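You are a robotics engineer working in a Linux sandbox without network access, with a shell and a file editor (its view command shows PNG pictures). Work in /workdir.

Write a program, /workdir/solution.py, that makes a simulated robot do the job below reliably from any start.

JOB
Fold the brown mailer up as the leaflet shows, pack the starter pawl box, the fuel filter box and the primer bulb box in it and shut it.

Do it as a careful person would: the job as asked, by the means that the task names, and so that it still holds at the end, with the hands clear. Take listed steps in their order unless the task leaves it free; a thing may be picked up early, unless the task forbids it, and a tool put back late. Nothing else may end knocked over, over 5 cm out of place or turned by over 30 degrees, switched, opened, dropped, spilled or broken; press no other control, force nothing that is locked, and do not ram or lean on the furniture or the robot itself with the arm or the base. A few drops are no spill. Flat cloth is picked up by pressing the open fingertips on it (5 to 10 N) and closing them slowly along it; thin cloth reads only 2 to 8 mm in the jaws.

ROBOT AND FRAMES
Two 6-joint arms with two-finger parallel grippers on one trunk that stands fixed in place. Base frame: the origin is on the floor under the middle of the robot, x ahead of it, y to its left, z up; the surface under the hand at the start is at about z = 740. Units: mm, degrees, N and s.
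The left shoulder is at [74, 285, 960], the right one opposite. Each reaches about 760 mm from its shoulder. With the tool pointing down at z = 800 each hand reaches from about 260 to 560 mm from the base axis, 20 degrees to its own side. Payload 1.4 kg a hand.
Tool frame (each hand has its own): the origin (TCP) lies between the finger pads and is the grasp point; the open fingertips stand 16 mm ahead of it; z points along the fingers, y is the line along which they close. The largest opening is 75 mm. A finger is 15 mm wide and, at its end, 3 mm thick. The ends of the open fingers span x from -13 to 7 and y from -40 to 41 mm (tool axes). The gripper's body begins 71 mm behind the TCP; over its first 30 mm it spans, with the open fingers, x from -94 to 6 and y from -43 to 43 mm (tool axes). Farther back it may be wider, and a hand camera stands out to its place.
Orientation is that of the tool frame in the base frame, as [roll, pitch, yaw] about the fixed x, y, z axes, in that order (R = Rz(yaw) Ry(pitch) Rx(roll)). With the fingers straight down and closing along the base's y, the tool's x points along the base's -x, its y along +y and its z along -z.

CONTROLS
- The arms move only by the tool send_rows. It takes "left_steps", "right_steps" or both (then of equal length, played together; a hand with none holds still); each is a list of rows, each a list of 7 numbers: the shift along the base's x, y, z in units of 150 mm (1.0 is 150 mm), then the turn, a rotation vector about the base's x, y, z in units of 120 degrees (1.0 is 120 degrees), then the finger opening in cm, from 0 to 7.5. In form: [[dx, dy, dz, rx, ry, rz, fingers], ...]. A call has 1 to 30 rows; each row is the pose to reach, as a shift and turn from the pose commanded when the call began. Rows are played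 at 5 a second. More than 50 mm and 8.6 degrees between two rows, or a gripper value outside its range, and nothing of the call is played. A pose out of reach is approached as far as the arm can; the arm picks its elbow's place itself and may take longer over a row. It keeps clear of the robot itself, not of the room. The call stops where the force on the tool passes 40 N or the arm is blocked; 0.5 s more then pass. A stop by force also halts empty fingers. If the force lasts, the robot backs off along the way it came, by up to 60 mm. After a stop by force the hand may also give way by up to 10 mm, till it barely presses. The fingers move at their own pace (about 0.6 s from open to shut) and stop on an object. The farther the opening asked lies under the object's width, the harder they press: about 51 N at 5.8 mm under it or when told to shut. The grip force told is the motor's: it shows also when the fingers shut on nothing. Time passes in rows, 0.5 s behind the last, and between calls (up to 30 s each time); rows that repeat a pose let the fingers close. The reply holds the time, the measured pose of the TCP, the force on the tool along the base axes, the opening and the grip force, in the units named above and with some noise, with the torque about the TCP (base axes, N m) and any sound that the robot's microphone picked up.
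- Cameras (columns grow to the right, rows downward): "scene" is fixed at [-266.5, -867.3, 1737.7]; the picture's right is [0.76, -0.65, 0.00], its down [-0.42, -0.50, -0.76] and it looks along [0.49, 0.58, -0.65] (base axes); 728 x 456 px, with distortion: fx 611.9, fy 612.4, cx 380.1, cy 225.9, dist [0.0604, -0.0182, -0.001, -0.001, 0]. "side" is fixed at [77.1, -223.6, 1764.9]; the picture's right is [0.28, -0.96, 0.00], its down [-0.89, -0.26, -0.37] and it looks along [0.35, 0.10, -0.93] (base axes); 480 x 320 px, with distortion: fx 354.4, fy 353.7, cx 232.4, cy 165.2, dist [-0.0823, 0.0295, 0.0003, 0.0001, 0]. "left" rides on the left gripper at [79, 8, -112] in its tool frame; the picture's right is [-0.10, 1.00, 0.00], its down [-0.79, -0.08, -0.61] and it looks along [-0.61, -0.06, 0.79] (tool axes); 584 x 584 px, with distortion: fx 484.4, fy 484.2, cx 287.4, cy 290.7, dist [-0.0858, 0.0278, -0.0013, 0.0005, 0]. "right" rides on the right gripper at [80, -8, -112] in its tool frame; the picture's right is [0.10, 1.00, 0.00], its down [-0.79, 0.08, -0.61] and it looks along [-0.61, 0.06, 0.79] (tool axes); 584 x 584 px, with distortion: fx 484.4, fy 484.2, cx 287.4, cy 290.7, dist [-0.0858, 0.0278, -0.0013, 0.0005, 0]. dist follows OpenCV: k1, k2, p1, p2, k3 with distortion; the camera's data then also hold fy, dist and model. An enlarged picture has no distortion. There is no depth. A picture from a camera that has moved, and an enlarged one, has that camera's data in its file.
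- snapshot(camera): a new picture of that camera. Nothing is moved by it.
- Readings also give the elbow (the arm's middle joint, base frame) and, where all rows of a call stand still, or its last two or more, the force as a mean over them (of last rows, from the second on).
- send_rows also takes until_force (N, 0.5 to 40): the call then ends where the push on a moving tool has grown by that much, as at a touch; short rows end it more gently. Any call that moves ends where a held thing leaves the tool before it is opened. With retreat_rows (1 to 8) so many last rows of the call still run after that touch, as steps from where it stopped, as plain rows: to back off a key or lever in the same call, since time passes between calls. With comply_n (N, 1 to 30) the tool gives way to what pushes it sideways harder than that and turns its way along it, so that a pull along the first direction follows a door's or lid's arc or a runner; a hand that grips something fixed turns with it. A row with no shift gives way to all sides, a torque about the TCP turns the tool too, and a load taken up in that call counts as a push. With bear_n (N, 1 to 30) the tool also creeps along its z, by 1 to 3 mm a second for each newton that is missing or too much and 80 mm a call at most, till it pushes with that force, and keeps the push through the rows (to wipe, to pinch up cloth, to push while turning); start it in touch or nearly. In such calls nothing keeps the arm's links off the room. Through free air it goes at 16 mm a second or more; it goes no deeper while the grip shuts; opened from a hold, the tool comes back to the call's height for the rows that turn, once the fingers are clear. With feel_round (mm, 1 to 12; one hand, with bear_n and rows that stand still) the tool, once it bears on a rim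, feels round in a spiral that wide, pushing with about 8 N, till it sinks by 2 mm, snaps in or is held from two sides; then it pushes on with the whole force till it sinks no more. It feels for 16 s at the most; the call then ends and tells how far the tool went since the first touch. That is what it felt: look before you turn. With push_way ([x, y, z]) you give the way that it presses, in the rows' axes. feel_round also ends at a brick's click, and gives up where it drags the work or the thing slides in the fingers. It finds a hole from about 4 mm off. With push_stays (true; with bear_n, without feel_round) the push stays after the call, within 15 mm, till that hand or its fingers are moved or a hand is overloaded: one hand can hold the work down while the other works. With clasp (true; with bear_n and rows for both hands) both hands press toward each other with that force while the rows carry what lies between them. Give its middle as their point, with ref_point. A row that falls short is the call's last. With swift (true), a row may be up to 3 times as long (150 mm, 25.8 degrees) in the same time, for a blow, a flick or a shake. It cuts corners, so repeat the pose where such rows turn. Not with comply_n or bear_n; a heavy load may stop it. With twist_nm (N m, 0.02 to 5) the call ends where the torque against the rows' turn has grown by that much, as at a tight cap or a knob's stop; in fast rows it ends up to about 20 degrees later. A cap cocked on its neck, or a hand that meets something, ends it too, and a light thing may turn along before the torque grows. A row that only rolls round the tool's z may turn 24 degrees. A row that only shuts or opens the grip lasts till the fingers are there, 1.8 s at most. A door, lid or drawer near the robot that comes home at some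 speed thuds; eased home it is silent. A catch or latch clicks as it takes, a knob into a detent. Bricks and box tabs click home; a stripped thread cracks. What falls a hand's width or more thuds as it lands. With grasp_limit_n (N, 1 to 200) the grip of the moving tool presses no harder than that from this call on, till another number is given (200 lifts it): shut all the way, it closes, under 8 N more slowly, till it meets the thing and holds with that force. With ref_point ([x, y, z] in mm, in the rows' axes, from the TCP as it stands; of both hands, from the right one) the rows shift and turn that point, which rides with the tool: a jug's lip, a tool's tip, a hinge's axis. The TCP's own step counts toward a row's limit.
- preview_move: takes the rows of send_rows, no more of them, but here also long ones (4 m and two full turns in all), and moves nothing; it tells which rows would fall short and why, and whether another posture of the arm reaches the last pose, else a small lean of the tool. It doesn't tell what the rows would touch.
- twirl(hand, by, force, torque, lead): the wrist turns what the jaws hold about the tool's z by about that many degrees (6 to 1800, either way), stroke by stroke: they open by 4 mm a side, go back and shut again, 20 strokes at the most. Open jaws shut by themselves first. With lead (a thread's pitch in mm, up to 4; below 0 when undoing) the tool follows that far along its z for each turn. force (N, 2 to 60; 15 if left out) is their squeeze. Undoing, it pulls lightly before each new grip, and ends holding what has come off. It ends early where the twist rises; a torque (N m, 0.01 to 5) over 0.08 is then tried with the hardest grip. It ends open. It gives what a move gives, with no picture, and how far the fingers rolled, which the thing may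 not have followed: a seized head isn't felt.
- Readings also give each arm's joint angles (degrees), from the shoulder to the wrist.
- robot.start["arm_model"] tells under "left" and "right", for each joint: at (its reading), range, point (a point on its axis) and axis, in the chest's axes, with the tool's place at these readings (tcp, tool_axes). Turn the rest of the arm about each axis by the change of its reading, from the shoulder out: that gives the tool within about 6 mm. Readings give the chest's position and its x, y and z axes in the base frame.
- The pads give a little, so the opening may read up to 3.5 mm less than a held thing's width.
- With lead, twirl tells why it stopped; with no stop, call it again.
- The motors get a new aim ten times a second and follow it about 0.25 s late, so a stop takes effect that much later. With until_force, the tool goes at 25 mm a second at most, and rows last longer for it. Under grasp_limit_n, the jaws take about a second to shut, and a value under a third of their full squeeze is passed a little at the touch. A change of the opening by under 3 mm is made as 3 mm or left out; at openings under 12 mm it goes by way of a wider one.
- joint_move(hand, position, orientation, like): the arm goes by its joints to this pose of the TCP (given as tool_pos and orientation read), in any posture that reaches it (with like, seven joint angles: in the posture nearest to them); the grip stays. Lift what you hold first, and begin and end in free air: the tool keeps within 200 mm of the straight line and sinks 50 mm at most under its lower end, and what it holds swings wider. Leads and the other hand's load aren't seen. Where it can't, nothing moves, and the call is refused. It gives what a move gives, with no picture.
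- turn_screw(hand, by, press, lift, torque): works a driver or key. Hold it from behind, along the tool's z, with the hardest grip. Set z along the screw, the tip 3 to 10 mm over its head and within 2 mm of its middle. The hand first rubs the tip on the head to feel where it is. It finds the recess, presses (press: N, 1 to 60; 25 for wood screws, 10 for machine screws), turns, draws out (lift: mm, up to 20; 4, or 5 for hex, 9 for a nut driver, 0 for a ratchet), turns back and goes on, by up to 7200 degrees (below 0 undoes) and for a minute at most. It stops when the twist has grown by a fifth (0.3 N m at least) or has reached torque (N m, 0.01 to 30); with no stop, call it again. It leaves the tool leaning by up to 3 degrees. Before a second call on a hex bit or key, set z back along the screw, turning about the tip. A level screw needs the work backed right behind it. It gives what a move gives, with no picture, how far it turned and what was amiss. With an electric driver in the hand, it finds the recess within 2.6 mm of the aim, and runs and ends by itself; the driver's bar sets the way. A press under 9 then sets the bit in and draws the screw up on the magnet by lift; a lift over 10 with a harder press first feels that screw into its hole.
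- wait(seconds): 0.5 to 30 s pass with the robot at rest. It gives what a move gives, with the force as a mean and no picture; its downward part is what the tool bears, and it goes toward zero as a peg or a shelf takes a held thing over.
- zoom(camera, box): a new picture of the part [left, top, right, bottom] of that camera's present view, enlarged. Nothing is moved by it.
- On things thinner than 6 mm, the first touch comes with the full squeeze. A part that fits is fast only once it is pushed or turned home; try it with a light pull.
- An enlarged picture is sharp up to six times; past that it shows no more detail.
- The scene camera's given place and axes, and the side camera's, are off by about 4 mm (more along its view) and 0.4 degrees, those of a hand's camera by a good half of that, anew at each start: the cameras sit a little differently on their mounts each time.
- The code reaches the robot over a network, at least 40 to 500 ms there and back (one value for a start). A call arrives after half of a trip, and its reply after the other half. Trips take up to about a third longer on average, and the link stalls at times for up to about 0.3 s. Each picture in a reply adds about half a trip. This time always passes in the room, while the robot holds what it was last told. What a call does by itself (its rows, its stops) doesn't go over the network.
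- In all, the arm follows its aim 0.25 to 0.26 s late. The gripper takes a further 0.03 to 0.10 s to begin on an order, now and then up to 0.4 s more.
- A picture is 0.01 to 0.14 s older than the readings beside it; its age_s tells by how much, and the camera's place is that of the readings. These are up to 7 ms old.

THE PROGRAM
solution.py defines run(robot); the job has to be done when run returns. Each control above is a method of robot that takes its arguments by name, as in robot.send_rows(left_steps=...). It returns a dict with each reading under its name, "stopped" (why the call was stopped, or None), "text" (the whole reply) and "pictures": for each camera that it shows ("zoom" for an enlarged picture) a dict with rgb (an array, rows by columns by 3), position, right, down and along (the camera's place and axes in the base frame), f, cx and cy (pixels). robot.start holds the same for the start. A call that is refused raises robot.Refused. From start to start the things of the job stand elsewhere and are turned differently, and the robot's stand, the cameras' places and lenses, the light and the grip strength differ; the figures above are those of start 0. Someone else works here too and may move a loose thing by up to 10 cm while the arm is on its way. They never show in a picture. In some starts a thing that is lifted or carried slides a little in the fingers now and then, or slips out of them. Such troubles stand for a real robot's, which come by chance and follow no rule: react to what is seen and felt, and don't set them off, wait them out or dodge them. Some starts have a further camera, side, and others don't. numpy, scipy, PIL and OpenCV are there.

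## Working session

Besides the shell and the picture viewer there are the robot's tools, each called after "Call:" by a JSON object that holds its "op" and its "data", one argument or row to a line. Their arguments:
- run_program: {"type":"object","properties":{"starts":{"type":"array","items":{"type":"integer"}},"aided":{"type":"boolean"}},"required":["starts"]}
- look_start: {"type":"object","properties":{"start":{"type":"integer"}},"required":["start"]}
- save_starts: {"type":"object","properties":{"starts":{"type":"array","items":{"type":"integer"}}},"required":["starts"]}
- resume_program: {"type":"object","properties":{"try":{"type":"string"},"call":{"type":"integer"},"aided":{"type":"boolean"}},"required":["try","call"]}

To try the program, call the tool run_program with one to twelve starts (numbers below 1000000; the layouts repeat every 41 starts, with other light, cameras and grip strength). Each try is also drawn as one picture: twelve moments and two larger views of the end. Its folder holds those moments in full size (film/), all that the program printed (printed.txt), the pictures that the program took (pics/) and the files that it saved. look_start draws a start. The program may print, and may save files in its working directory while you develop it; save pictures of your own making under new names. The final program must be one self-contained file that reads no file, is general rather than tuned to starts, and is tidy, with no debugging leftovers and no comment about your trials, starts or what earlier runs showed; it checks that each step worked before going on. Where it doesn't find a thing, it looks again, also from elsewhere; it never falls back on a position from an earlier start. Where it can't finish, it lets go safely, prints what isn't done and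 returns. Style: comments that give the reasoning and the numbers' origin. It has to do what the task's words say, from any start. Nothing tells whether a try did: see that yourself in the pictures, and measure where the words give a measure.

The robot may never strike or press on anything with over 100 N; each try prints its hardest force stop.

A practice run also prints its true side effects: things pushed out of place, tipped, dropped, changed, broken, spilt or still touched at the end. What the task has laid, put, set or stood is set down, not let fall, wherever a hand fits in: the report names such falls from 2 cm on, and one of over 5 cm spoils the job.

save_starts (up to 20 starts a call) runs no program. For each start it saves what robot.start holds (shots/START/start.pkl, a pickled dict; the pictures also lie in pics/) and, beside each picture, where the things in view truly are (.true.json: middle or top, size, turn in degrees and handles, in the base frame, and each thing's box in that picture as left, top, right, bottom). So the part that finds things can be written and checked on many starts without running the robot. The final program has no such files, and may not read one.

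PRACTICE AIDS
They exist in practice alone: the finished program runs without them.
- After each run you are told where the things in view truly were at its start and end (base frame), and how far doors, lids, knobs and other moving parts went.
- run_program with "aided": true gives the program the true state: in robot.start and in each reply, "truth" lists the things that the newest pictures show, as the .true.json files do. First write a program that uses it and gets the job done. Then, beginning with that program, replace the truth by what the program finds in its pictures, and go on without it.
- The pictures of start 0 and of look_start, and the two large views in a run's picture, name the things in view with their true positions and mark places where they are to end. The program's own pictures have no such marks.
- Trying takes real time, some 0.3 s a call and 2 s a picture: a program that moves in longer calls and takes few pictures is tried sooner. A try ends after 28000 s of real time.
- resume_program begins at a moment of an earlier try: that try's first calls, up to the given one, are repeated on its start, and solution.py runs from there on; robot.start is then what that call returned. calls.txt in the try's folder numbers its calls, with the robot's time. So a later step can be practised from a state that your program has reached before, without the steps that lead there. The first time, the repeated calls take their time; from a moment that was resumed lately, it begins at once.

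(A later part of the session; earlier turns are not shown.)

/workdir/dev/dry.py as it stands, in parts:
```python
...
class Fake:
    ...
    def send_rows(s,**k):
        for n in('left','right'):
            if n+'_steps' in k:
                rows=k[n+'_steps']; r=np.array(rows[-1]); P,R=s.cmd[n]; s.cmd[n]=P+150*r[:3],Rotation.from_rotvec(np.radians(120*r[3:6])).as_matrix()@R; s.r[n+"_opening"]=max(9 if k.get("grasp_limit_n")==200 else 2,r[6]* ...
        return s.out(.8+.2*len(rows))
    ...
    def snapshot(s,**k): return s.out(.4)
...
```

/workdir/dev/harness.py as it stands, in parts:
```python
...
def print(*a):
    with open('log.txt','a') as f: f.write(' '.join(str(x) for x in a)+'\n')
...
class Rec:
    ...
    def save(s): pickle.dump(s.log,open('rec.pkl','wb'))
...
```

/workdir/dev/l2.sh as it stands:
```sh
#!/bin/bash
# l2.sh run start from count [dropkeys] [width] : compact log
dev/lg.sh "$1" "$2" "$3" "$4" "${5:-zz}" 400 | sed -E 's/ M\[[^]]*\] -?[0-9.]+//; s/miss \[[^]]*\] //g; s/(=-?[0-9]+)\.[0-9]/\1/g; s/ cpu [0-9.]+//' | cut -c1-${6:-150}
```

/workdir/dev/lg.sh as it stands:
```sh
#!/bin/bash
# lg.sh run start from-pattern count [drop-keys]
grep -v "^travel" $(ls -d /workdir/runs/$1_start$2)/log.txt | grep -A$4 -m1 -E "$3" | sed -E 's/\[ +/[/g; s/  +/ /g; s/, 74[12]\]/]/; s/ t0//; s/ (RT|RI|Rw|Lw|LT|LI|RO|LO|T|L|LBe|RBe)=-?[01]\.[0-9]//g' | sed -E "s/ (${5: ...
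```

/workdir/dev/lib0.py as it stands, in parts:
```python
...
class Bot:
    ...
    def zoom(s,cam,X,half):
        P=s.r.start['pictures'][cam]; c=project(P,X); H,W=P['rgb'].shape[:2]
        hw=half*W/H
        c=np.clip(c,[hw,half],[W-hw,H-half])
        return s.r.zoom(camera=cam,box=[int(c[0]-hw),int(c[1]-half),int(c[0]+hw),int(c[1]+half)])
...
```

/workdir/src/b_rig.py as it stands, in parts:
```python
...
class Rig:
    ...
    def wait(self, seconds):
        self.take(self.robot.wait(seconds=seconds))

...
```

Call:
{"op": "run_program", "data": {
  "starts": [146,150],
  "aided": true
}}

```text
start 146: the program ran to its end; ended at 1057 s after 563 calls; force stops 0; side effects: none; picture: runs/106_start146/film.png
truly, at the start (base frame, mm): brown mailer middle [265.0, -30.0, 741.0], turned -107.0 degrees; starter pawl box middle [499.0, 111.0, 751.0], turned -22.0 degrees; brown mailer inside top [269.0, -31.0, 743.0], turned -107.0 degrees; fuel filter box middle [424.0, 215.0, 752.0], turned 99.0 degrees; primer bulb box middle [368.0, -361.0, 750.0], turned 7.0 degrees; brown mailer right back ear middle [313.0, -170.0, 741.0], turned to 0.0 degrees (shut 90.0, open 0.0); brown mailer right lid wing middle [400.0, -186.0, 741.0], turned to 0.0 degrees (shut 90.0, open 0.0); brown mailer right outer wall middle [227.0, -154.0, 741.0], turned to -0.0 degrees (shut 90.0, open 0.0); brown mailer back wall middle [349.0, -56.0, 741.0], turned to -0.0 degrees (shut 90.0, open 0.0); brown mailer lid middle [432.0, -81.0, 741.0], turned to -0.0 degrees (shut 90.0, open 0.0); brown mailer right wall top middle [217.0, -188.0, 741.0], turned to 0.0 degrees (shut 90.0, open 0.0); brown mailer right inner wall middle [207.0, -220.0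, 741.0], turned to 0.0 degrees (shut 90.0, open 0.0); brown mailer left wall top middle [313.0, 128.0, 741.0], turned to 0.0 degrees (shut 90.0, open 0.0); brown mailer left inner wall middle [323.0, 161.0, 741.0], turned to 0.0 degrees (shut 90.0, open 0.0); brown mailer left outer wall middle [303.0, 95.0, 741.0], turned to -0.0 degrees (shut 90.0, open 0.0); brown mailer tuck flap middle [511.0, -105.0, 741.0], turned to -0.0 degrees (shut 90.0, open 0.0)
truly, at the end (base frame, mm): brown mailer middle [401.0, -11.0, 741.0], turned -90.0 degrees; starter pawl box middle [410.0, 47.0, 754.0], turned -1.0 degrees; brown mailer inside top [405.0, -11.0, 743.0], turned -90.0 degrees; fuel filter box middle [411.0, -2.0, 755.0], turned 179.0 degrees; brown mailer right wall top middle [400.0, -106.0, 804.0], turned to 91.4 degrees (shut 90.0, open 0.0); brown mailer left wall top middle [401.0, 85.0, 804.0], turned to 93.6 degrees (shut 90.0, open 0.0); brown mailer right lid wing middle [401.0, -98.0, 779.0], turned to 89.4 degrees (shut 90.0, open 0.0); brown mailer right outer wall middle [400.0, -109.0, 773.0], turned to 89.6 degrees (shut 90.0, open 0.0); brown mailer right front ear middle [369.0, -106.0, 772.0], turned to 89.5 degrees (shut 90.0, open 0.0); brown mailer right inner wall middle [400.0, -102.0, 773.0], turned to 87.9 degrees (shut 90.0, open 0.0); brown mailer left outer wall middle [401.0, 88.0, 773.0], turned to 89.6 degrees (shut 90.0, open 0.0); brown mailer left lid wing middle [402.0, 77.0, 779.0], turned to 89.0 degrees (shut 90.0, open 0.0); brown mailer left front ear middle [369.0, 85.0, 772.0], turned to 89.5 degrees (shut 90.0, open 0.0); brown mailer left inner wall middle [401.0, 81.0, 773.0], turned to 85.7 degrees (shut 90.0,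 open 0.0); brown mailer right back ear middle [431.0, -106.0, 771.0], turned to 89.5 degrees (shut 90.0, open 0.0); brown mailer left back ear middle [432.0, 84.0, 771.0], turned to 89.5 degrees (shut 90.0, open 0.0)
truly, parts that move: brown mailer right back ear turns from 90 (shut) to 0 (open) degrees: 0 at the start, -26.7 to 149.5 on the way, 89.5 at the end; brown mailer right lid wing turns from 90 (shut) to 0 (open) degrees: 0 at the start, -0.1 to 168 on the way, 89.4 at the end; brown mailer right outer wall turns from 90 (shut) to 0 (open) degrees: -0 at the start, -0 to 90.4 on the way, 89.6 at the end; brown mailer back wall turns from 90 (shut) to 0 (open) degrees: -0 at the start, -0 to 147.3 on the way, 91.1 at the end; brown mailer lid turns from 90 (shut) to 0 (open) degrees: -0 at the start, -15.4 to 91.3 on the way, 91.3 at the end; brown mailer right wall top turns from 90 (shut) to 0 (open) degrees: 0 at the start, 0 to 97.6 on the way, 91.4 at the end; brown mailer right inner wall turns from 90 (shut) to 0 (open) degrees: 0 at the start, 0 to 112.2 on the way, 87.9 at the end; brown mailer left wall top turns from 90 (shut) to 0 (open) degrees: 0 at the start, -0.1 to 99.5 on the way, 93.6 at the end

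start 150: the program ran to its end; ended at 979 s after 546 calls; force stops 0; side effects: none; picture: runs/106_start150/film.png
truly, at the start (base frame, mm): brown mailer middle [454.0, -288.0, 741.0], turned 66.0 degrees; starter pawl box middle [329.0, 135.0, 751.0], turned -26.0 degrees; brown mailer inside top [451.0, -287.0, 743.0], turned 66.0 degrees; fuel filter box middle [461.0, 219.0, 752.0], turned -126.0 degrees; primer bulb box middle [577.0, -501.0, 750.0], turned 122.0 degrees; brown mailer back wall middle [374.0, -253.0, 741.0], turned to -0.0 degrees (shut 90.0, open 0.0); brown mailer left back ear middle [327.0, -364.0, 741.0], turned to 0.0 degrees (shut 90.0, open 0.0); brown mailer lid middle [295.0, -219.0, 741.0], turned to -0.0 degrees (shut 90.0, open 0.0); brown mailer left outer wall middle [402.0, -408.0, 741.0], turned to -0.0 degrees (shut 90.0, open 0.0); brown mailer left lid wing middle [250.0, -319.0, 741.0], turned to 0.0 degrees (shut 90.0, open 0.0); brown mailer left wall top middle [388.0, -440.0, 741.0], turned to 0.0 degrees (shut 90.0, open 0.0); brown mailer right back ear middle [423.0, -144.0, 741.0], turned to 0.0 degrees (shut 90.0, open 0.0); brown mailer front wall middle [535.0, -324.0, 741.0], turned to 0.0 degrees (shut 90.0, open 0.0); brown mailer right lid wing middle [338.0, -117.0, 741.0], turned to 0.0 degrees (shut 90.0, open 0.0); brown mailer left inner wall middle [375.0, -471.0, 741.0], turned to 0.0 degrees (shut 90.0, open 0.0); brown mailer left front ear middle [486.0, -433.0, 741.0], turned to -0.0 degrees (shut 90.0, open 0.0)
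truly, at the end (base frame, mm): brown mailer middle [383.0, -3.0, 741.0], turned -91.0 degrees; brown mailer inside top [387.0, -3.0, 743.0], turned -91.0 degrees; fuel filter box middle [394.0, 5.0, 755.0], turned 178.0 degrees; primer bulb box middle [394.0, -53.0, 753.0], turned 179.0 degrees; brown mailer left wall top middle [385.0, 92.0, 804.0], turned to 93.7 degrees (shut 90.0, open 0.0); brown mailer right wall top middle [381.0, -98.0, 804.0], turned to 91.0 degrees (shut 90.0, open 0.0); brown mailer left lid wing middle [386.0, 84.0, 779.0], turned to 89.0 degrees (shut 90.0, open 0.0); brown mailer left outer wall middle [385.0, 95.0, 773.0], turned to 89.6 degrees (shut 90.0, open 0.0); brown mailer right lid wing middle [382.0, -91.0, 779.0], turned to 89.1 degrees (shut 90.0, open 0.0); brown mailer right outer wall middle [380.0, -102.0, 773.0], turned to 89.6 degrees (shut 90.0, open 0.0); brown mailer left front ear middle [353.0, 93.0, 772.0], turned to 89.5 degrees (shut 90.0, open 0.0); brown mailer left inner wall middle [385.0, 88.0, 773.0], turned to 85.7 degrees (shut 90.0, open 0.0); brown mailer right front ear middle [349.0, -98.0, 772.0], turned to 89.5 degrees (shut 90.0, open 0.0); brown mailer right inner wall middle [381.0, -95.0, 773.0], turned to 88.3 degrees (shut 90.0, open 0.0); brown mailer left back ear middle [416.0, 91.0, 771.0], turned to 89.5 degrees (shut 90.0, open 0.0); brown mailer right back ear middle [411.0, -99.0, 771.0], turned to 89.5 degrees (shut 90.0, open 0.0)
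truly, parts that move: brown mailer back wall turns from 90 (shut) to 0 (open) degrees: -0 at the start, -0.1 to 147.4 on the way, 91.1 at the end; brown mailer left back ear turns from 90 (shut) to 0 (open) degrees: 0 at the start, -27.4 to 157.4 on the way, 89.5 at the end; brown mailer lid turns from 90 (shut) to 0 (open) degrees: -0 at the start, -15.8 to 91.3 on the way, 91.1 at the end; brown mailer left outer wall turns from 90 (shut) to 0 (open) degrees: -0 at the start, -0 to 90.4 on the way, 89.6 at the end; brown mailer left lid wing turns from 90 (shut) to 0 (open) degrees: 0 at the start, -0.1 to 166.9 on the way, 89 at the end; brown mailer left wall top turns from 90 (shut) to 0 (open) degrees: 0 at the start, 0 to 99.4 on the way, 93.7 at the end; brown mailer right back ear turns from 90 (shut) to 0 (open) degrees: 0 at the start, -27.4 to 149.1 on the way, 89.5 at the end; brown mailer front wall turns from 90 (shut) to 0 (open) degrees: 0 at the start, 0 to 137.9 on the way, 89.3 at the end
```

```bash
cd /workdir; sed -n 183,200p runs/105_start150/calls.txt | tr '\n' ';'; echo; dev/l2.sh 106 150 "STAGE 1" 200 zz 170 | grep -E "OBS|squeez|STAGE" | head -12; dev/l2.sh 106 146 "STAGE 11" 200 "RO|RT|RI|LO|LT|LI|RFe|RBe|LFe|LBe" 170 | tail -18
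```

```text
183 352.1 s snapshot;184 352.3 s snapshot;185 357.4 s send_rows;186 363.1 s send_rows;187 364.4 s send_rows;188 365.7 s send_rows;189 366.7 s send_rows;190 367.8 s send_rows;191 368.8 s send_rows;192 369.9 s send_rows;193 371.0 s send_rows;194 372.2 s send_rows;195 387.8 s wait;196 391.3 s send_rows;197 395.6 s send_rows;198 399.3 s send_rows;199 399.5 s snapshot;200 399.7 s snapshot;
STAGE 1 raising the front and back walls clock 100.3
OBS 82 [455.5 -287. 67.2] moved [-0.2 -1.6 0.1] err [1.5 1. 1.2] fit 0.019
OBS 92 [375.8 -90.1 29.8] moved [5.8 -60.1 22.8] err [-1.2 0.9 0.8] fit 0.006
OBS 101 [371.6 -43.9 13.7] moved [1.6 -13.9 6.7] err [-1.4 1.1 0.7] fit 0.006
OBS 106 [372. -42.7 13.8] moved [0.4 1.2 0. ] err [-1. 2.3 0.8] fit 0.010
OBS 138 [367.1 -38.5 13.9] moved [-4.5 5.4 0.1] err [-1.9 0.5 0.9] fit 0.005 front 62/60 back 1/-0 lid -2/0
OBS 142 [367.5 -39.1 13.9] moved [0.4 -0.6 -0. ] err [-1.5 -0.1 0.9] fit 0.003
OBS 176 [367.2 -40.3 13.5] moved [0.1 -1.8 -0.4] err [-1.8 -0.3 0.5] fit 0.007 front 65/60 back 56/56 lid -3/-1
squeezed l [16.2 26.2 30.9] F[0. -14. -12.9] o0 r [19.6 -27. 19.3] F[1. 10. -9.8] o0 F=137 B=147 L=-5 RFe=-4 RBe=-27 LFe=-4 LBe=-27
OBS 193 [367.9 -28.4 13.3] moved [0.7 11.9 -0.2] err [-3.1 0.6 0.3] fit 0.008 front 122/82 back 87/87 lid -1/-0
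STAGE 2 folding in the left ears clock 382.6
OBS 195 [369.4 -29.4 13.3] moved [1.5 -1.1 0.1] err [-1.6 -0.4 0.3] fit 0.002 front 122/82
push 96 l [2.6 40.1 169.1] F[0.5 1.3 -3.4] o75 F=90 B=90 L=9 T=91 Rw=89 Lw=87
push 110 l [2.1 47.5 160.3] F[0.4 1.9 -2.5] o75 F=90 B=90 L=6 T=110 Rw=89 Lw=87
hooked l [2.4 27.8 148.3] F[0.4 1. -2.9] o42 F=90 B=90 L=6 T=122 Rw=89 Lw=87
lead [0. 0. 0.] l [3.4 16.2 144.5] F[-0.1 -0.6 -1.7] o42 F=90 B=91 L=12 T=119 Rw=89 Lw=87
lead [0.2 -1.4 2.8] l [4. 4. 136.7] F[-0. -1.1 -2.7] o43 F=90 B=91 L=21 T=117 Rw=89 Lw=87
lead [0.8 -2.3 3.2] l [3.7 -8.3 124.6] F[-0.3 -0.9 -2.3] o48 F=90 B=91 L=33 T=112 Rw=89 Lw=87
lead [3.9 -3.4 3. ] l [2.3 -18.3 108.4] F[0.3 0.4 -3.5] o52 F=90 B=91 L=47 T=109 Rw=89 Lw=88
lead [8.5 -5.6 4.6] l [0.1 -21.8 93.9] F[0.5 1.2 -3. ] o49 F=90 B=91 L=58 T=113 Rw=89 Lw=88
lead [10.3 -9.3 7.1] l [1.4 -16.9 80.2] F[-0.2 0.5 -0.3] o46 F=90 B=91 L=69 T=116 Rw=89 Lw=88
lead [4.9 -11.9 10. ] l [3.6 -14.4 77.7] F[-0. 0.3 -0.3] o46 F=90 B=91 L=72 T=108 Rw=89 Lw=88
lead [-4.1 -13. 6.5] l [9.2 -41.9 73.7] F[-1. -2.1 0.4] o54 F=90 B=91 L=80 T=98 Rw=89 Lw=88
lead [1.1 -10.4 8.2] l [7.9 -44.2 79.1] F[-0.7 -0.9 -0.2] o62 F=90 B=91 L=81 T=97 Rw=89 Lw=88
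lead [4.7 -8.6 9.2] l [7.6 -45.2 82.9] F[-0.5 -0.5 -0.2] o75 F=89 B=91 L=81 T=97 Rw=89 Lw=88
press 6 l [6.8 -45.4 71.7] F[-0.7 0. -1.4] o75 F=89 B=91 L=91 T=88 Rw=89 Lw=89
press 14 l [7.3 -46.2 71.4] F[-1.4 -0.1 -8.4] o75 F=89 B=91 L=91 T=88 Rw=89 Lw=89
OBS 563 [395.8 -4.7 -89.4] moved [-0.7 -3.8 1.4] err [-5.2 6.3 0.6] fit 0.019 back 91/nan lid 87/nan tuck 88/nan
CHECKPOINT s11 clock 1056.6 calls 563
DONE 1056.6
```

```bash
cd /workdir; cat > solution.py <<'E'
import numpy as np
def run(robot):
    r=robot.start
    print({k:r[k] for k in r if 'tool_pos' in k or 'force' in k or 'opening' in k})
    a=robot.zoom(camera='scene',box=[250,130,530,305])
    robot.snapshot(camera='left'); b=robot.snapshot(camera='right')
    for t in a.get('truth',[]):
        if 'mailer' in t['name']: print(t['name'][13:],t.get('centre'),t.get('now'),t.get('yaw'),t.get('tilt'))
E
```

```text
(no output)
```

Call:
{"op": "resume_program", "data": {
  "try": "105_start150",
  "call": 187,
  "aided": true
}}

```text
start 150: the program ran to its end; ended at 365 s after 3 calls; force stops 0; side effects: none; picture: runs/107_start150/film.png
truly, at the start (base frame, mm): brown mailer middle [454.0, -288.0, 741.0], turned 66.0 degrees; starter pawl box middle [329.0, 135.0, 751.0], turned -26.0 degrees; brown mailer inside top [451.0, -287.0, 743.0], turned 66.0 degrees; fuel filter box middle [461.0, 219.0, 752.0], turned -126.0 degrees; primer bulb box middle [577.0, -501.0, 750.0], turned 122.0 degrees; brown mailer back wall middle [374.0, -253.0, 741.0], turned to -0.0 degrees (shut 90.0, open 0.0); brown mailer left back ear middle [327.0, -364.0, 741.0], turned to 0.0 degrees (shut 90.0, open 0.0); brown mailer lid middle [295.0, -219.0, 741.0], turned to -0.0 degrees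 (shut 90.0, open 0.0); brown mailer left outer wall middle [402.0, -408.0, 741.0], turned to -0.0 degrees (shut 90.0, open 0.0); brown mailer left lid wing middle [250.0, -319.0, 741.0], turned to 0.0 degrees (shut 90.0, open 0.0); brown mailer left wall top middle [388.0, -440.0, 741.0], turned to 0.0 degrees (shut 90.0, open 0.0); brown mailer right back ear middle [423.0, -144.0, 741.0], turned to 0.0 degrees (shut 90.0, open 0.0); brown mailer front wall middle [535.0, -324.0, 741.0], turned to 0.0 degrees (shut 90.0, open 0.0); brown mailer right lid wing middle [338.0, -117.0, 741.0], turned to 0.0 degrees (shut 90.0, open 0.0); brown mailer left inner wall middle [375.0, -471.0, 741.0], turned to 0.0 degrees (shut 90.0, open 0.0); brown mailer left front ear middle [486.0, -433.0, 741.0], turned to -0.0 degrees (shut 90.0, open 0.0)
truly, at the end (base frame, mm): brown mailer middle [371.0, -28.0, 741.0], turned 11.0 degrees; starter pawl box middle [629.0, 239.0, 751.0], turned 34.0 degrees; brown mailer inside top [370.0, -24.0, 743.0], turned 11.0 degrees; fuel filter box middle [568.0, 348.0, 752.0], turned 145.0 degrees; primer bulb box middle [577.0, -501.0, 750.0], turned 122.0 degrees; brown mailer back wall middle [357.0, 45.0, 768.0], turned to 56.0 degrees (shut 90.0, open 0.0); brown mailer front wall middle [384.0, -102.0, 767.0], turned to 53.7 degrees (shut 90.0, open 0.0); brown mailer lid middle [348.0, 93.0, 839.0], turned to -1.1 degrees (shut 90.0, open 0.0); brown mailer right back ear middle [475.0, 66.0, 767.0], turned to 0.1 degrees (shut 90.0, open 0.0); brown mailer right front ear middle [502.0, -79.0, 766.0], turned to 0.0 degrees (shut 90.0, open 0.0); brown mailer right lid wing middle [456.0, 114.0, 839.0], turned to -1.4 degrees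 (shut 90.0, open 0.0); brown mailer left front ear middle [266.0, -123.0, 766.0], turned to 0.0 degrees (shut 90.0, open 0.0); brown mailer left back ear middle [239.0, 22.0, 767.0], turned to 1.0 degrees (shut 90.0, open 0.0); brown mailer left lid wing middle [240.0, 73.0, 839.0], turned to 0.9 degrees (shut 90.0, open 0.0); brown mailer tuck flap middle [339.0, 140.0, 906.0], turned to -1.4 degrees (shut 90.0, open 0.0); brown mailer right outer wall middle [499.0, -4.0, 742.0], turned to 0.0 degrees (shut 90.0, open 0.0)
truly, parts that move: brown mailer back wall turns from 90 (shut) to 0 (open) degrees: -0 at the start, -0 to 124 on the way, 56 at the end; brown mailer left back ear turns from 90 (shut) to 0 (open) degrees: 0 at the start, 0 to 1.2 on the way, 1 at the end; brown mailer lid turns from 90 (shut) to 0 (open) degrees: -0 at the start, -10.2 to 21.6 on the way, -1.1 at the end; brown mailer left outer wall turns from 90 (shut) to 0 (open) degrees: -0 at the start, -0 to 0.5 on the way, 0.2 at the end; brown mailer left lid wing turns from 90 (shut) to 0 (open) degrees: 0 at the start, 0 to 1 on the way, 0.9 at the end; brown mailer left wall top turns from 90 (shut) to 0 (open) degrees: 0 at the start, 0 to 0.1 on the way, 0.1 at the end; brown mailer right back ear turns from 90 (shut) to 0 (open) degrees: 0 at the start, 0 to 0.1 on the way, 0.1 at the end; brown mailer front wall turns from 90 (shut) to 0 (open) degrees: 0 at the start, 0 to 108.6 on the way, 53.7 at the end
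{'left_tool_pos': [361.0, 82.4, 781.2], 'left_ft_force': [-2.7, 0.7, 2.4], 'left_opening': 0.3, 'left_grip_force': 0.1, 'right_tool_pos': [413.0, -140.2, 777.6], 'right_ft_force': [3.9, -2.3, -1.8], 'right_opening': 0.0, 'right_grip_force': 42.3}
 [371.0, -28.0, 741.0] None 11.0 0
inside None None 11.0 None
back wall [357.0, 45.0, 768.0] 56.0 None None
front wall [384.0, -102.0, 767.0] 53.7 None None
lid [348.0, 93.0, 839.0] -1.1 None None
right back ear [475.0, 66.0, 767.0] 0.1 None None
right front ear [502.0, -79.0, 766.0] 0.0 None None
right lid wing [456.0, 114.0, 839.0] -1.4 None None
left front ear [266.0, -123.0, 766.0] 0.0 None None
left back ear [239.0, 22.0, 767.0] 1.0 None None
left lid wing [240.0, 73.0, 839.0] 0.9 None None
tuck flap [339.0, 140.0, 906.0] -1.4 None None
right outer wall [499.0, -4.0, 742.0] 0.0 None None
```

Call:
{"op": "resume_program", "data": {
  "try": "105_start150",
  "call": 191,
  "aided": true
}}

```text
start 150: the program ran to its end; ended at 370 s after 3 calls; force stops 0; side effects: order back is still touched; order is still touched; order lid is still touched; picture: runs/108_start150/film.png
truly, at the start (base frame, mm): brown mailer middle [454.0, -288.0, 741.0], turned 66.0 degrees; starter pawl box middle [329.0, 135.0, 751.0], turned -26.0 degrees; brown mailer inside top [451.0, -287.0, 743.0], turned 66.0 degrees; fuel filter box middle [461.0, 219.0, 752.0], turned -126.0 degrees; primer bulb box middle [577.0, -501.0, 750.0], turned 122.0 degrees; brown mailer back wall middle [374.0, -253.0, 741.0], turned to -0.0 degrees (shut 90.0, open 0.0); brown mailer left back ear middle [327.0, -364.0, 741.0], turned to 0.0 degrees (shut 90.0, open 0.0); brown mailer lid middle [295.0, -219.0, 741.0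], turned to -0.0 degrees (shut 90.0, open 0.0); brown mailer left outer wall middle [402.0, -408.0, 741.0], turned to -0.0 degrees (shut 90.0, open 0.0); brown mailer left lid wing middle [250.0, -319.0, 741.0], turned to 0.0 degrees (shut 90.0, open 0.0); brown mailer left wall top middle [388.0, -440.0, 741.0], turned to 0.0 degrees (shut 90.0, open 0.0); brown mailer right back ear middle [423.0, -144.0, 741.0], turned to 0.0 degrees (shut 90.0, open 0.0); brown mailer front wall middle [535.0, -324.0, 741.0], turned to 0.0 degrees (shut 90.0, open 0.0); brown mailer right lid wing middle [338.0, -117.0, 741.0], turned to 0.0 degrees (shut 90.0, open 0.0); brown mailer left inner wall middle [375.0, -471.0, 741.0], turned to 0.0 degrees (shut 90.0, open 0.0); brown mailer left front ear middle [486.0, -433.0, 741.0], turned to -0.0 degrees (shut 90.0, open 0.0)
truly, at the end (base frame, mm): brown mailer middle [376.0, -63.0, 788.0], turned 8.0 degrees; starter pawl box middle [629.0, 239.0, 751.0], turned 34.0 degrees; brown mailer inside top [376.0, -59.0, 787.0], turned 8.0 degrees; fuel filter box middle [568.0, 348.0, 752.0], turned 145.0 degrees; primer bulb box middle [577.0, -501.0, 750.0], turned 122.0 degrees; brown mailer back wall middle [367.0, 5.0, 780.0], turned to 80.5 degrees (shut 90.0, open 0.0); brown mailer lid middle [354.0, 63.0, 842.0], turned to 0.4 degrees (shut 90.0, open 0.0); brown mailer front wall middle [377.0, -111.0, 851.0], turned to 54.1 degrees (shut 90.0, open 0.0); brown mailer right back ear middle [486.0, 21.0, 789.0], turned to 0.1 degrees (shut 90.0, open 0.0); brown mailer right outer wall middle [504.0, -45.0, 800.0], turned to -0.1 degrees (shut 90.0, open 0.0); brown mailer right lid wing middle [462.0, 79.0, 852.0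], turned to -0.3 degrees (shut 90.0, open 0.0); brown mailer right front ear middle [496.0, -94.0, 861.0], turned to 0.0 degrees (shut 90.0, open 0.0); brown mailer left back ear middle [249.0, -13.0, 768.0], turned to 1.0 degrees (shut 90.0, open 0.0); brown mailer left lid wing middle [245.0, 48.0, 833.0], turned to 0.9 degrees (shut 90.0, open 0.0); brown mailer left outer wall middle [248.0, -81.0, 777.0], turned to -0.3 degrees (shut 90.0, open 0.0); brown mailer right wall top middle [539.0, -40.0, 803.0], turned to 0.0 degrees (shut 90.0, open 0.0)
truly, parts that move: brown mailer back wall turns from 90 (shut) to 0 (open) degrees: -0 at the start, -0 to 87.1 on the way, 80.5 at the end; brown mailer left back ear turns from 90 (shut) to 0 (open) degrees: 0 at the start, 0 to 1 on the way, 1 at the end; brown mailer lid turns from 90 (shut) to 0 (open) degrees: -0 at the start, -1.1 to 0.4 on the way, 0.4 at the end; brown mailer left outer wall turns from 90 (shut) to 0 (open) degrees: -0 at the start, -0.3 to -0 on the way, -0.3 at the end; brown mailer left lid wing turns from 90 (shut) to 0 (open) degrees: 0 at the start, 0 to 0.9 on the way, 0.9 at the end; brown mailer left wall top turns from 90 (shut) to 0 (open) degrees: 0 at the start, 0 to 0 on the way, 0 at the end; brown mailer right back ear turns from 90 (shut) to 0 (open) degrees: 0 at the start, 0 to 0.1 on the way, 0.1 at the end; brown mailer front wall turns from 90 (shut) to 0 (open) degrees: 0 at the start, 0 to 63.3 on the way, 54.1 at the end
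{'left_tool_pos': [368.8, 24.6, 798.7], 'left_ft_force': [-2.1, 1.6, 1.9], 'left_opening': 0.3, 'left_grip_force': 0.1, 'right_tool_pos': [399.6, -80.4, 793.2], 'right_ft_force': [-3.1, -1.5, 2.1], 'right_opening': 0.0, 'right_grip_force': 42.3}
 [377.0, -63.0, 789.0] None 8.0 35
inside None None 8.0 None
back wall [368.0, 5.0, 780.0] 81.0 None None
lid [354.0, 63.0, 842.0] 0.4 None None
front wall [378.0, -110.0, 852.0] 54.1 None None
right back ear [486.0, 21.0, 789.0] 0.1 None None
right outer wall [505.0, -44.0, 800.0] -0.1 None None
right lid wing [462.0, 79.0, 852.0] -0.3 None None
right front ear [496.0, -93.0, 862.0] 0.0 None None
left back ear [250.0, -13.0, 768.0] 1.0 None None
left lid wing [245.0, 47.0, 833.0] 0.9 None None
left outer wall [248.0, -81.0, 777.0] -0.3 None None
right wall top [539.0, -39.0, 804.0] 0.0 None None
```

Call:
{"op": "resume_program", "data": {
  "try": "105_start150",
  "call": 195,
  "aided": true
}}

```text
start 150: the program ran to its end; ended at 389 s after 3 calls; force stops 0; side effects: order back is still touched; order front is still touched; order flap is still touched; picture: runs/109_start150/film.png
truly, at the start (base frame, mm): brown mailer middle [454.0, -288.0, 741.0], turned 66.0 degrees; starter pawl box middle [329.0, 135.0, 751.0], turned -26.0 degrees; brown mailer inside top [451.0, -287.0, 743.0], turned 66.0 degrees; fuel filter box middle [461.0, 219.0, 752.0], turned -126.0 degrees; primer bulb box middle [577.0, -501.0, 750.0], turned 122.0 degrees; brown mailer back wall middle [374.0, -253.0, 741.0], turned to -0.0 degrees (shut 90.0, open 0.0); brown mailer left back ear middle [327.0, -364.0, 741.0], turned to 0.0 degrees (shut 90.0, open 0.0); brown mailer lid middle [295.0, -219.0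, 741.0], turned to -0.0 degrees (shut 90.0, open 0.0); brown mailer left outer wall middle [402.0, -408.0, 741.0], turned to -0.0 degrees (shut 90.0, open 0.0); brown mailer left lid wing middle [250.0, -319.0, 741.0], turned to 0.0 degrees (shut 90.0, open 0.0); brown mailer left wall top middle [388.0, -440.0, 741.0], turned to 0.0 degrees (shut 90.0, open 0.0); brown mailer right back ear middle [423.0, -144.0, 741.0], turned to 0.0 degrees (shut 90.0, open 0.0); brown mailer front wall middle [535.0, -324.0, 741.0], turned to 0.0 degrees (shut 90.0, open 0.0); brown mailer right lid wing middle [338.0, -117.0, 741.0], turned to 0.0 degrees (shut 90.0, open 0.0); brown mailer left inner wall middle [375.0, -471.0, 741.0], turned to 0.0 degrees (shut 90.0, open 0.0); brown mailer left front ear middle [486.0, -433.0, 741.0], turned to -0.0 degrees (shut 90.0, open 0.0)
truly, at the end (base frame, mm): brown mailer middle [364.0, -59.0, 770.0], turned 12.0 degrees; starter pawl box middle [629.0, 239.0, 751.0], turned 34.0 degrees; brown mailer inside top [364.0, -55.0, 769.0], turned 12.0 degrees; fuel filter box middle [568.0, 348.0, 752.0], turned 145.0 degrees; primer bulb box middle [577.0, -501.0, 750.0], turned 122.0 degrees; brown mailer back wall middle [350.0, 10.0, 766.0], turned to 77.9 degrees (shut 90.0, open 0.0); brown mailer front wall middle [375.0, -110.0, 829.0], turned to 54.4 degrees (shut 90.0, open 0.0); brown mailer right back ear middle [467.0, 34.0, 765.0], turned to 0.1 degrees (shut 90.0, open 0.0); brown mailer lid middle [338.0, 65.0, 831.0], turned to 1.5 degrees (shut 90.0, open 0.0); brown mailer right outer wall middle [492.0, -32.0, 770.0], turned to 0.0 degrees (shut 90.0, open 0.0); brown mailer right lid wing middle [446.0, 88.0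, 831.0], turned to -0.3 degrees (shut 90.0, open 0.0); brown mailer right front ear middle [493.0, -85.0, 828.0], turned to 0.0 degrees (shut 90.0, open 0.0); brown mailer right wall top middle [526.0, -24.0, 770.0], turned to 0.0 degrees (shut 90.0, open 0.0); brown mailer left back ear middle [233.0, -17.0, 765.0], turned to 1.0 degrees (shut 90.0, open 0.0); brown mailer left outer wall middle [237.0, -86.0, 770.0], turned to 0.4 degrees (shut 90.0, open 0.0); brown mailer left front ear middle [258.0, -135.0, 828.0], turned to 0.0 degrees (shut 90.0, open 0.0)
truly, parts that move: brown mailer back wall turns from 90 (shut) to 0 (open) degrees: -0 at the start, -0 to 87.1 on the way, 77.9 at the end; brown mailer left back ear turns from 90 (shut) to 0 (open) degrees: 0 at the start, 0 to 1 on the way, 1 at the end; brown mailer lid turns from 90 (shut) to 0 (open) degrees: -0 at the start, -1.1 to 1.5 on the way, 1.5 at the end; brown mailer left outer wall turns from 90 (shut) to 0 (open) degrees: -0 at the start, -0.2 to 0.9 on the way, 0.4 at the end; brown mailer left lid wing turns from 90 (shut) to 0 (open) degrees: 0 at the start, 0 to 0.9 on the way, 0.9 at the end; brown mailer left wall top turns from 90 (shut) to 0 (open) degrees: 0 at the start, 0 to 0 on the way, 0 at the end; brown mailer right back ear turns from 90 (shut) to 0 (open) degrees: 0 at the start, 0 to 0.1 on the way, 0.1 at the end; brown mailer front wall turns from 90 (shut) to 0 (open) degrees: 0 at the start, 0 to 63.3 on the way, 54.4 at the end
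{'left_tool_pos': [363.7, 9.3, 759.4], 'left_ft_force': [-3.3, 7.9, 9.9], 'left_mean force': [-3.15, 8.25, 9.75], 'left_opening': 0.0, 'left_grip_force': 0.0, 'right_tool_pos': [392.2, -66.8, 752.1], 'right_ft_force': [0.1, -5.3, 8.1], 'right_mean force': [0.3, -5.67, 8.45], 'right_opening': 0.0, 'right_grip_force': 42.1}
 [364.0, -59.0, 770.0] None 12.0 30
inside None None 12.0 None
back wall [350.0, 10.0, 766.0] 77.9 None None
front wall [375.0, -110.0, 829.0] 54.4 None None
right back ear [467.0, 34.0, 765.0] 0.1 None None
lid [338.0, 65.0, 831.0] 1.5 None None
right outer wall [492.0, -32.0, 770.0] 0.0 None None
right lid wing [446.0, 88.0, 831.0] -0.3 None None
right front ear [493.0, -85.0, 828.0] 0.0 None None
right wall top [526.0, -24.0, 770.0] 0.0 None None
left back ear [233.0, -17.0, 765.0] 1.0 None None
left outer wall [237.0, -86.0, 770.0] 0.4 None None
left front ear [258.0, -135.0, 828.0] 0.0 None None
```

```bash
cd /workdir; for d in $(ls -d runs/0[6-9]* runs/10*); do [ -f $d/log.txt ] || continue; grep -B4 -m1 "^squeezed" $d/log.txt | grep -E "OBS.*front|squeezed" | sed -E 's/.*(front [0-9]+\/[0-9]+ back [-0-9]+\/[0-9]+).*/\1/; s/squeezed.*(t[0-9]+ F=[0-9.]+ B=[0-9.]+).*/\1/' | tr '\n' ' ' | sed "s|^|${d#runs/} |" | awk 'NF>1'; done | tail -48; dev/lg.sh 106 150 "^under" 9 zz 200
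```

```text
089_start58 front 67/67 back 57/55 t0 F=149.6 B=146.4 
090_start48 front 63/64 back 57/56 t0 F=147.1 B=148.1 
090_start52 front 68/67 back 59/58 t0 F=148.6 B=146.1 
090_start54 front 61/60 back 53/54 t0 F=146.0 B=148.0 
090_start56 front 67/65 back 56/55 t0 F=148.0 B=144.2 
090_start59 front 63/67 back 57/55 t0 F=150.1 B=144.6 
090_start60 front 62/63 back 57/55 t0 F=148.1 B=147.4 
091_start82 front 65/66 back 57/55 t0 F=149.6 B=147.4 
091_start83 front 66/68 back 58/56 t0 F=149.4 B=146.3 
091_start84 front 67/68 back 64/55 t0 F=149.4 B=145.3 
091_start85 front 64/60 back 56/54 t0 F=144.3 B=147.4 
091_start86 front 69/65 back 58/56 t0 F=148.7 B=146.8 
091_start87 front 68/67 back 58/56 t0 F=147.6 B=146.8 
091_start88 front 66/62 back 56/57 t0 F=145.3 B=148.1 
091_start89 front 67/66 back 60/56 t0 F=148.8 B=146.4 
091_start90 front 66/65 back 59/56 t0 F=148.5 B=146.9 
091_start91 front 65/65 back 56/54 t0 F=148.4 B=145.5 
093_start20 front 69/68 back 57/57 t0 F=149.1 B=146.3 
093_start22 front 67/67 back 59/56 t0 F=150.2 B=147.1 
093_start26 front 61/66 back 60/57 t0 F=148.6 B=146.0 
095_start28 front 60/60 back 60/56 t0 F=139.8 B=147.4 
095_start61 front 73/68 back 59/58 t0 F=148.8 B=147.3 
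095_start63 front 68/65 back 56/56 t0 F=149.7 B=147.4 
095_start67 front 66/66 back 58/55 t0 F=150.1 B=144.7 
095_start69 front 67/68 back 59/56 t0 F=150.3 B=146.3 
095_start92 front 66/64 back 56/54 t0 F=148.4 B=145.7 
095_start93 front 64/65 back 58/55 t0 F=146.1 B=146.6 
095_start94 front 69/67 back 59/58 t0 F=148.6 B=147.1 
097_start62 front 66/67 back 56/56 t0 F=148.9 B=146.7 
097_start64 front 66/68 back 59/58 t0 F=150.5 B=146.9 
097_start65 front 66/64 back 60/55 t0 F=149.9 B=146.1 
097_start66 front 65/66 back 54/55 t0 F=148.9 B=144.5 
097_start68 front 57/57 back 56/57 t0 F=140.6 B=147.2 
097_start70 front 65/66 back 58/55 t0 F=149.5 B=146.3 
097_start95 front 60/58 back 57/56 t0 F=146.0 B=147.9 
097_start96 front 64/65 back 57/55 t0 F=148.3 B=146.5 
097_start97 front 68/64 back 55/52 t0 F=148.3 B=143.9 
097_start98 front 68/66 back 59/56 t0 F=148.5 B=146.4 
099_start30 front 69/65 back 58/58 t0 F=147.8 B=147.9 
099_start40 front 67/68 back 59/58 t0 F=148.8 B=146.7 
101_start31 front 65/64 back 59/55 t0 F=147.2 B=147.3 
104_start136 front 66/61 back 55/56 t0 F=147.2 B=147.0 
104_start141 front 65/65 back 58/54 t0 F=149.1 B=145.5 
104_start31 front 67/66 back 56/53 t0 F=148.4 B=145.2 
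104_start64 front 65/69 back 59/57 t0 F=150.2 B=146.5 
104_start72 front 66/66 back 58/56 t0 F=148.5 B=146.2 
106_start146 front 68/66 back 58/56 t0 F=149.0 B=147.3 
106_start150 front 65/60 back 56/56 t0 F=137.9 B=147.4 
under r [25.4 -110.4 0.4] miss [-2.6 -5.9 -1.5] F[0.2 4.9 -2. ] o0 M[373, -41] 13.0 F=6.9
sweep 48 35 M220 lag 2.7 at 32 r [24.7 -103.1 24.8] miss [-3.3 -4.4 -0.2] F[0.7 5. 1.9] o0 M[373, -41] 13.0 F=31.3
sweep 48 50 M234 lag -1.5 at 52 r [24.9 -91.8 38.2] miss [-3.1 -0.6 3.2] F[0.9 5.2 1.1] o0 M[373, -41] 13.0 F=47.1
sweep 48 68 M226 lag 0.6 at 67 r [24.7 -79.7 44.1] miss [-3.3 -0.6 -0. ] F[1.1 5.1 0.9] o0 M[373, -41] 13.0 F=60.9
sweep 48 86 M229 lag -1.7 at 88 r [25. -63.3 50.8] miss [-3. 1.6 1.7] F[0.8 4.3 0.5] o0 M[373, -41] 13.0 F=79.8
sweep 48 104 M212 lag -1.6 at 106 r [25.8 -48.2 48.9] miss [-2.2 1.5 -0.4] F[0.3 3.8 -1. ] o0 M[373, -41] 13.0 F=95.7
sweep 48 122 M188 lag 0.4 at 121 r [27.2 -41.7 35.5] miss [-0.8 -6.4 -9.4] F[0.4 5.3 -1.4] o0 M[373, -41] 13.0 F=107.3
sweep 48 134 M195 lag 0.5 at 133 r [29.6 -34.5 32.1] miss [1.6 -7.8 -7.4] F[-0.1 5.4 -2. ] o0 M[373, -41] 13.0 F=120.6
OBS 138 [367.1 -38.5 13.9] moved [-4.5 5.4 0.1] err [-1.9 0.5 0.9] fit 0.005 cpu 0.4 front 62/60 back 1/-0 lid -2/0
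OBS 142 [367.5 -39.1 13.9] moved [0.4 -0.6 -0. ] err [-1.5 -0.1 0.9] fit 0.003 cpu 0.1
```

Call:
{"op": "resume_program", "data": {
  "try": "105_start150",
  "call": 188,
  "aided": true
}}

```text
start 150: the program ran to its end; ended at 366 s after 3 calls; force stops 0; side effects: order front is still touched; order back is still touched; picture: runs/110_start150/film.png
truly, at the start (base frame, mm): brown mailer middle [454.0, -288.0, 741.0], turned 66.0 degrees; starter pawl box middle [329.0, 135.0, 751.0], turned -26.0 degrees; brown mailer inside top [451.0, -287.0, 743.0], turned 66.0 degrees; fuel filter box middle [461.0, 219.0, 752.0], turned -126.0 degrees; primer bulb box middle [577.0, -501.0, 750.0], turned 122.0 degrees; brown mailer back wall middle [374.0, -253.0, 741.0], turned to -0.0 degrees (shut 90.0, open 0.0); brown mailer left back ear middle [327.0, -364.0, 741.0], turned to 0.0 degrees (shut 90.0, open 0.0); brown mailer lid middle [295.0, -219.0, 741.0], turned to -0.0 degrees (shut 90.0, open 0.0); brown mailer left outer wall middle [402.0, -408.0, 741.0], turned to -0.0 degrees (shut 90.0, open 0.0); brown mailer left lid wing middle [250.0, -319.0, 741.0], turned to 0.0 degrees (shut 90.0, open 0.0); brown mailer left wall top middle [388.0, -440.0, 741.0], turned to 0.0 degrees (shut 90.0, open 0.0); brown mailer right back ear middle [423.0, -144.0, 741.0], turned to 0.0 degrees (shut 90.0, open 0.0); brown mailer front wall middle [535.0, -324.0, 741.0], turned to 0.0 degrees (shut 90.0, open 0.0); brown mailer right lid wing middle [338.0, -117.0, 741.0], turned to 0.0 degrees (shut 90.0, open 0.0); brown mailer left inner wall middle [375.0, -471.0, 741.0], turned to 0.0 degrees (shut 90.0, open 0.0); brown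 mailer left front ear middle [486.0, -433.0, 741.0], turned to -0.0 degrees (shut 90.0, open 0.0)
truly, at the end (base frame, mm): brown mailer middle [373.0, -31.0, 751.0], turned 9.0 degrees; starter pawl box middle [629.0, 239.0, 751.0], turned 34.0 degrees; brown mailer inside top [372.0, -27.0, 752.0], turned 9.0 degrees; fuel filter box middle [568.0, 348.0, 752.0], turned 145.0 degrees; primer bulb box middle [577.0, -501.0, 750.0], turned 122.0 degrees; brown mailer front wall middle [383.0, -101.0, 784.0], turned to 57.1 degrees (shut 90.0, open 0.0); brown mailer back wall middle [361.0, 40.0, 773.0], turned to 65.3 degrees (shut 90.0, open 0.0); brown mailer lid middle [353.0, 83.0, 847.0], turned to -0.4 degrees (shut 90.0, open 0.0); brown mailer right front ear middle [502.0, -82.0, 786.0], turned to 0.0 degrees (shut 90.0, open 0.0); brown mailer right back ear middle [480.0, 58.0, 774.0], turned to 0.1 degrees (shut 90.0, open 0.0); brown mailer right lid wing middle [461.0, 101.0, 850.0], turned to -0.8 degrees (shut 90.0, open 0.0); brown mailer left back ear middle [243.0, 20.0, 769.0], turned to 1.0 degrees (shut 90.0, open 0.0); brown mailer left lid wing middle [244.0, 65.0, 845.0], turned to 0.9 degrees (shut 90.0, open 0.0); brown mailer left front ear middle [265.0, -119.0, 780.0], turned to 0.0 degrees (shut 90.0, open 0.0); brown mailer tuck flap middle [344.0, 125.0, 918.0], turned to -1.4 degrees (shut 90.0, open 0.0); brown mailer right outer wall middle [501.0, -11.0, 754.0], turned to 0.0 degrees (shut 90.0, open 0.0)
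truly, parts that move: brown mailer back wall turns from 90 (shut) to 0 (open) degrees: -0 at the start, -0 to 65.3 on the way, 65.3 at the end; brown mailer left back ear turns from 90 (shut) to 0 (open) degrees: 0 at the start, 0 to 1 on the way, 1 at the end; brown mailer lid turns from 90 (shut) to 0 (open) degrees: -0 at the start, -1.1 to -0 on the way, -0.4 at the end; brown mailer left outer wall turns from 90 (shut) to 0 (open) degrees: -0 at the start, -0 to -0 on the way, -0 at the end; brown mailer left lid wing turns from 90 (shut) to 0 (open) degrees: 0 at the start, 0 to 0.9 on the way, 0.9 at the end; brown mailer left wall top turns from 90 (shut) to 0 (open) degrees: 0 at the start, 0 to 0 on the way, 0 at the end; brown mailer right back ear turns from 90 (shut) to 0 (open) degrees: 0 at the start, 0 to 0.1 on the way, 0.1 at the end; brown mailer front wall turns from 90 (shut) to 0 (open) degrees: 0 at the start, 0 to 57.1 on the way, 57.1 at the end
{'left_tool_pos': [365.2, 59.7, 800.1], 'left_ft_force': [-1.5, 1.3, -1.5], 'left_opening': 0.0, 'left_grip_force': 0.1, 'right_tool_pos': [407.5, -116.8, 800.7], 'right_ft_force': [-3.3, -1.3, 0.5], 'right_opening': 0.0, 'right_grip_force': 42.3}
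 [373.0, -31.0, 751.0] None 9.0 6
inside None None 9.0 None
front wall [383.0, -101.0, 784.0] 57.1 None None
back wall [361.0, 40.0, 773.0] 65.3 None None
lid [353.0, 83.0, 847.0] -0.4 None None
right front ear [502.0, -82.0, 785.0] 0.0 None None
right back ear [480.0, 58.0, 774.0] 0.1 None None
right lid wing [461.0, 101.0, 850.0] -0.8 None None
left back ear [243.0, 20.0, 769.0] 1.0 None None
left lid wing [244.0, 65.0, 845.0] 0.9 None None
left front ear [265.0, -119.0, 780.0] 0.0 None None
tuck flap [344.0, 125.0, 918.0] -1.4 None None
right outer wall [501.0, -11.0, 754.0] 0.0 None None
```

```bash
cd /workdir; python3 -c "
from PIL import Image, ImageDraw
import glob
W=Image.new('RGB',(1600,1200))
for r,run in enumerate(('107','110','108')):
    fs=sorted(f for f in glob.glob('runs/%s_start150/pics/*.png'%run))[-3:]
    print(fs)
    x=0
    for f in fs:
        im=Image.open(f).convert('RGB'); im=im.resize((im.width*400//im.height,400)); W.paste(im,(x,400*r)); x+=im.width
W.save('/tmp/v.png')
"
```

```text
['runs/107_start150/pics/222_zoom.png', 'runs/107_start150/pics/223_left.png', 'runs/107_start150/pics/224_right.png']
['runs/110_start150/pics/224_zoom.png', 'runs/110_start150/pics/225_left.png', 'runs/110_start150/pics/226_right.png']
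['runs/108_start150/pics/227_zoom.png', 'runs/108_start150/pics/228_left.png', 'runs/108_start150/pics/229_right.png']
```

View /tmp/v.png

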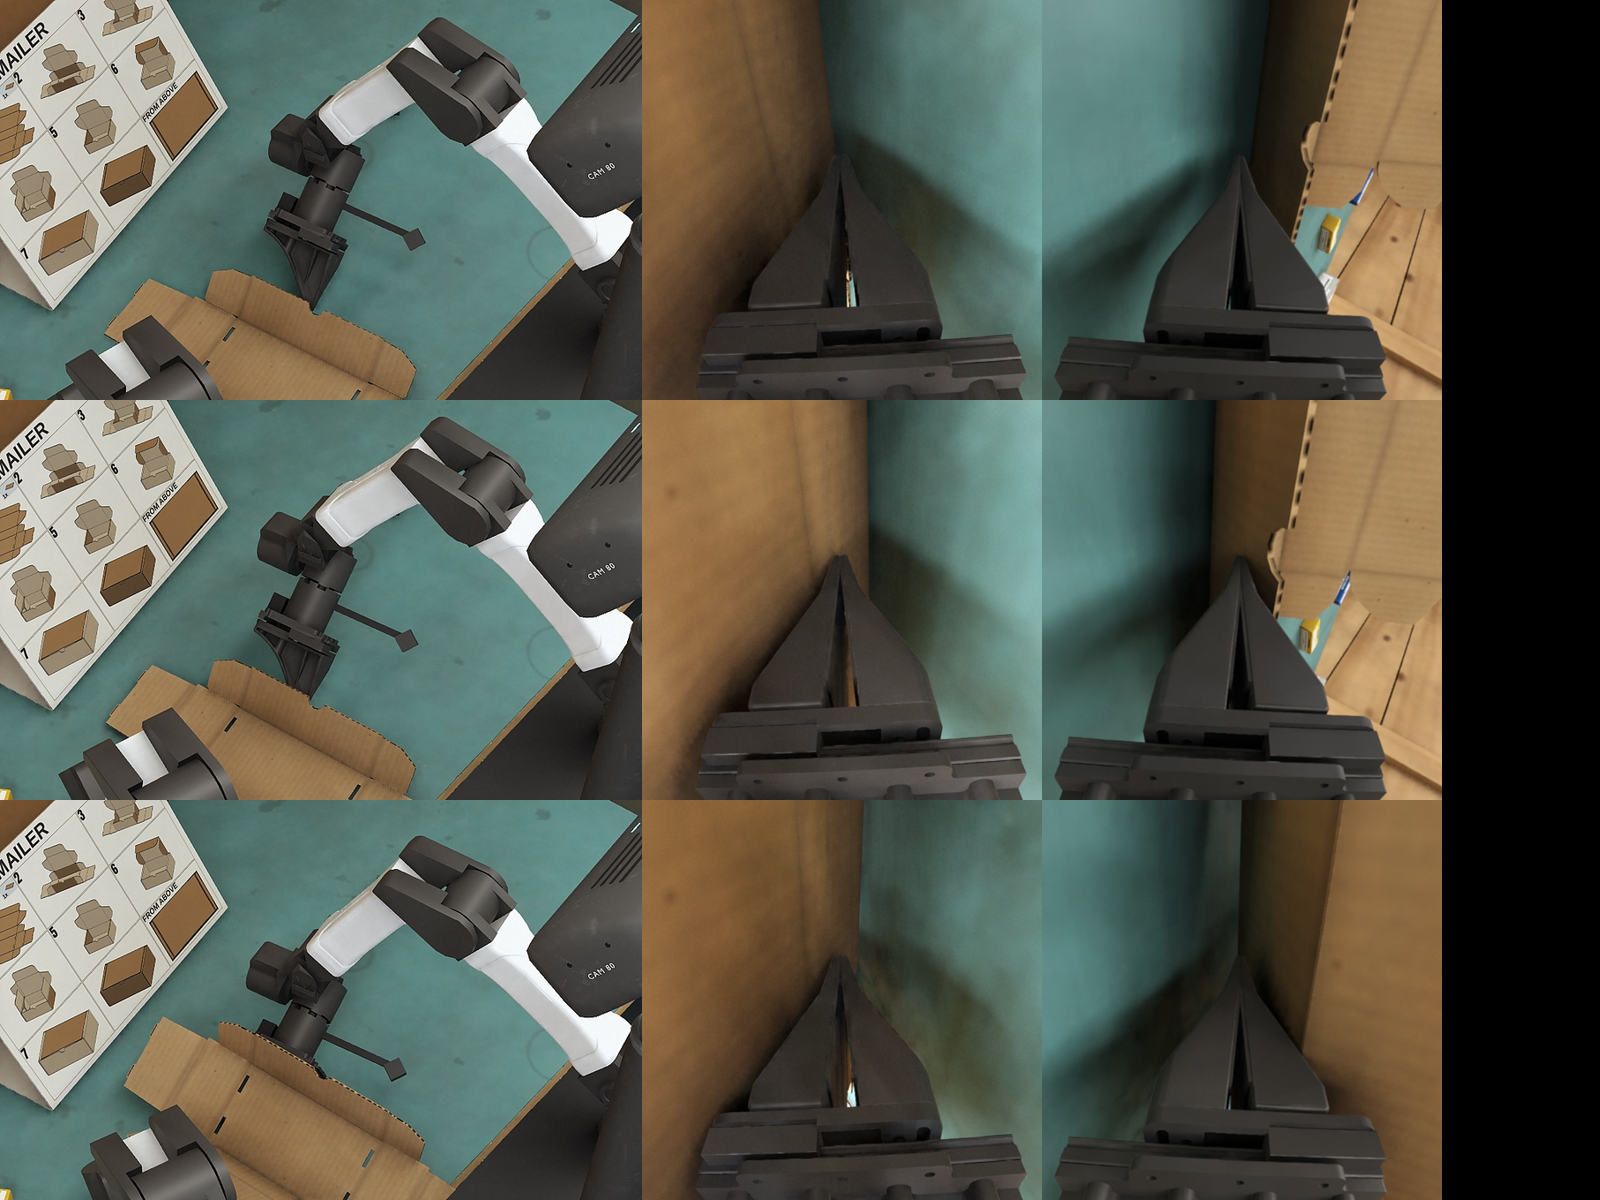

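```bash
cd /workdir; cat > solution.py <<'E'
import numpy as np
def show(tag,r):
    T={t['name'][13:]:t for t in r.get('truth',[])}
    open('log.txt','a').write(f"{tag} {r['left_tool_pos']} {r['left_ft_force']} {r['left_opening']} M{T.get('',{}).get('centre')} "+' '.join(f"{k}={t['now']}" for k,t in T.items() if t.get('now') is not None and any(w in k for w in('lid','tuck','front wall','back wall')))+' '+' '.join(l for l in r['text'].split('\n') if 'heard' in l)+'\n')
def run(robot):
    show('start',robot.start)
    robot.snapshot(camera='left'); robot.snapshot(camera='right'); robot.snapshot(camera='side')
    show('snap',robot.zoom(camera='scene',box=[300,130,530,275])|{k:v for k,v in robot.start.items() if 'left_' in k})
    for k in range(9):
        show(k,robot.send_rows(left_steps=[[0,0,(6 if k<7 else 20)/150,0,0,0,7.5]]*2))
    robot.snapshot(camera='left'); robot.snapshot(camera='right'); robot.zoom(camera='scene',box=[300,130,530,275])
    show('wait',robot.wait(seconds=5))
E
```

```text
(no output)
```

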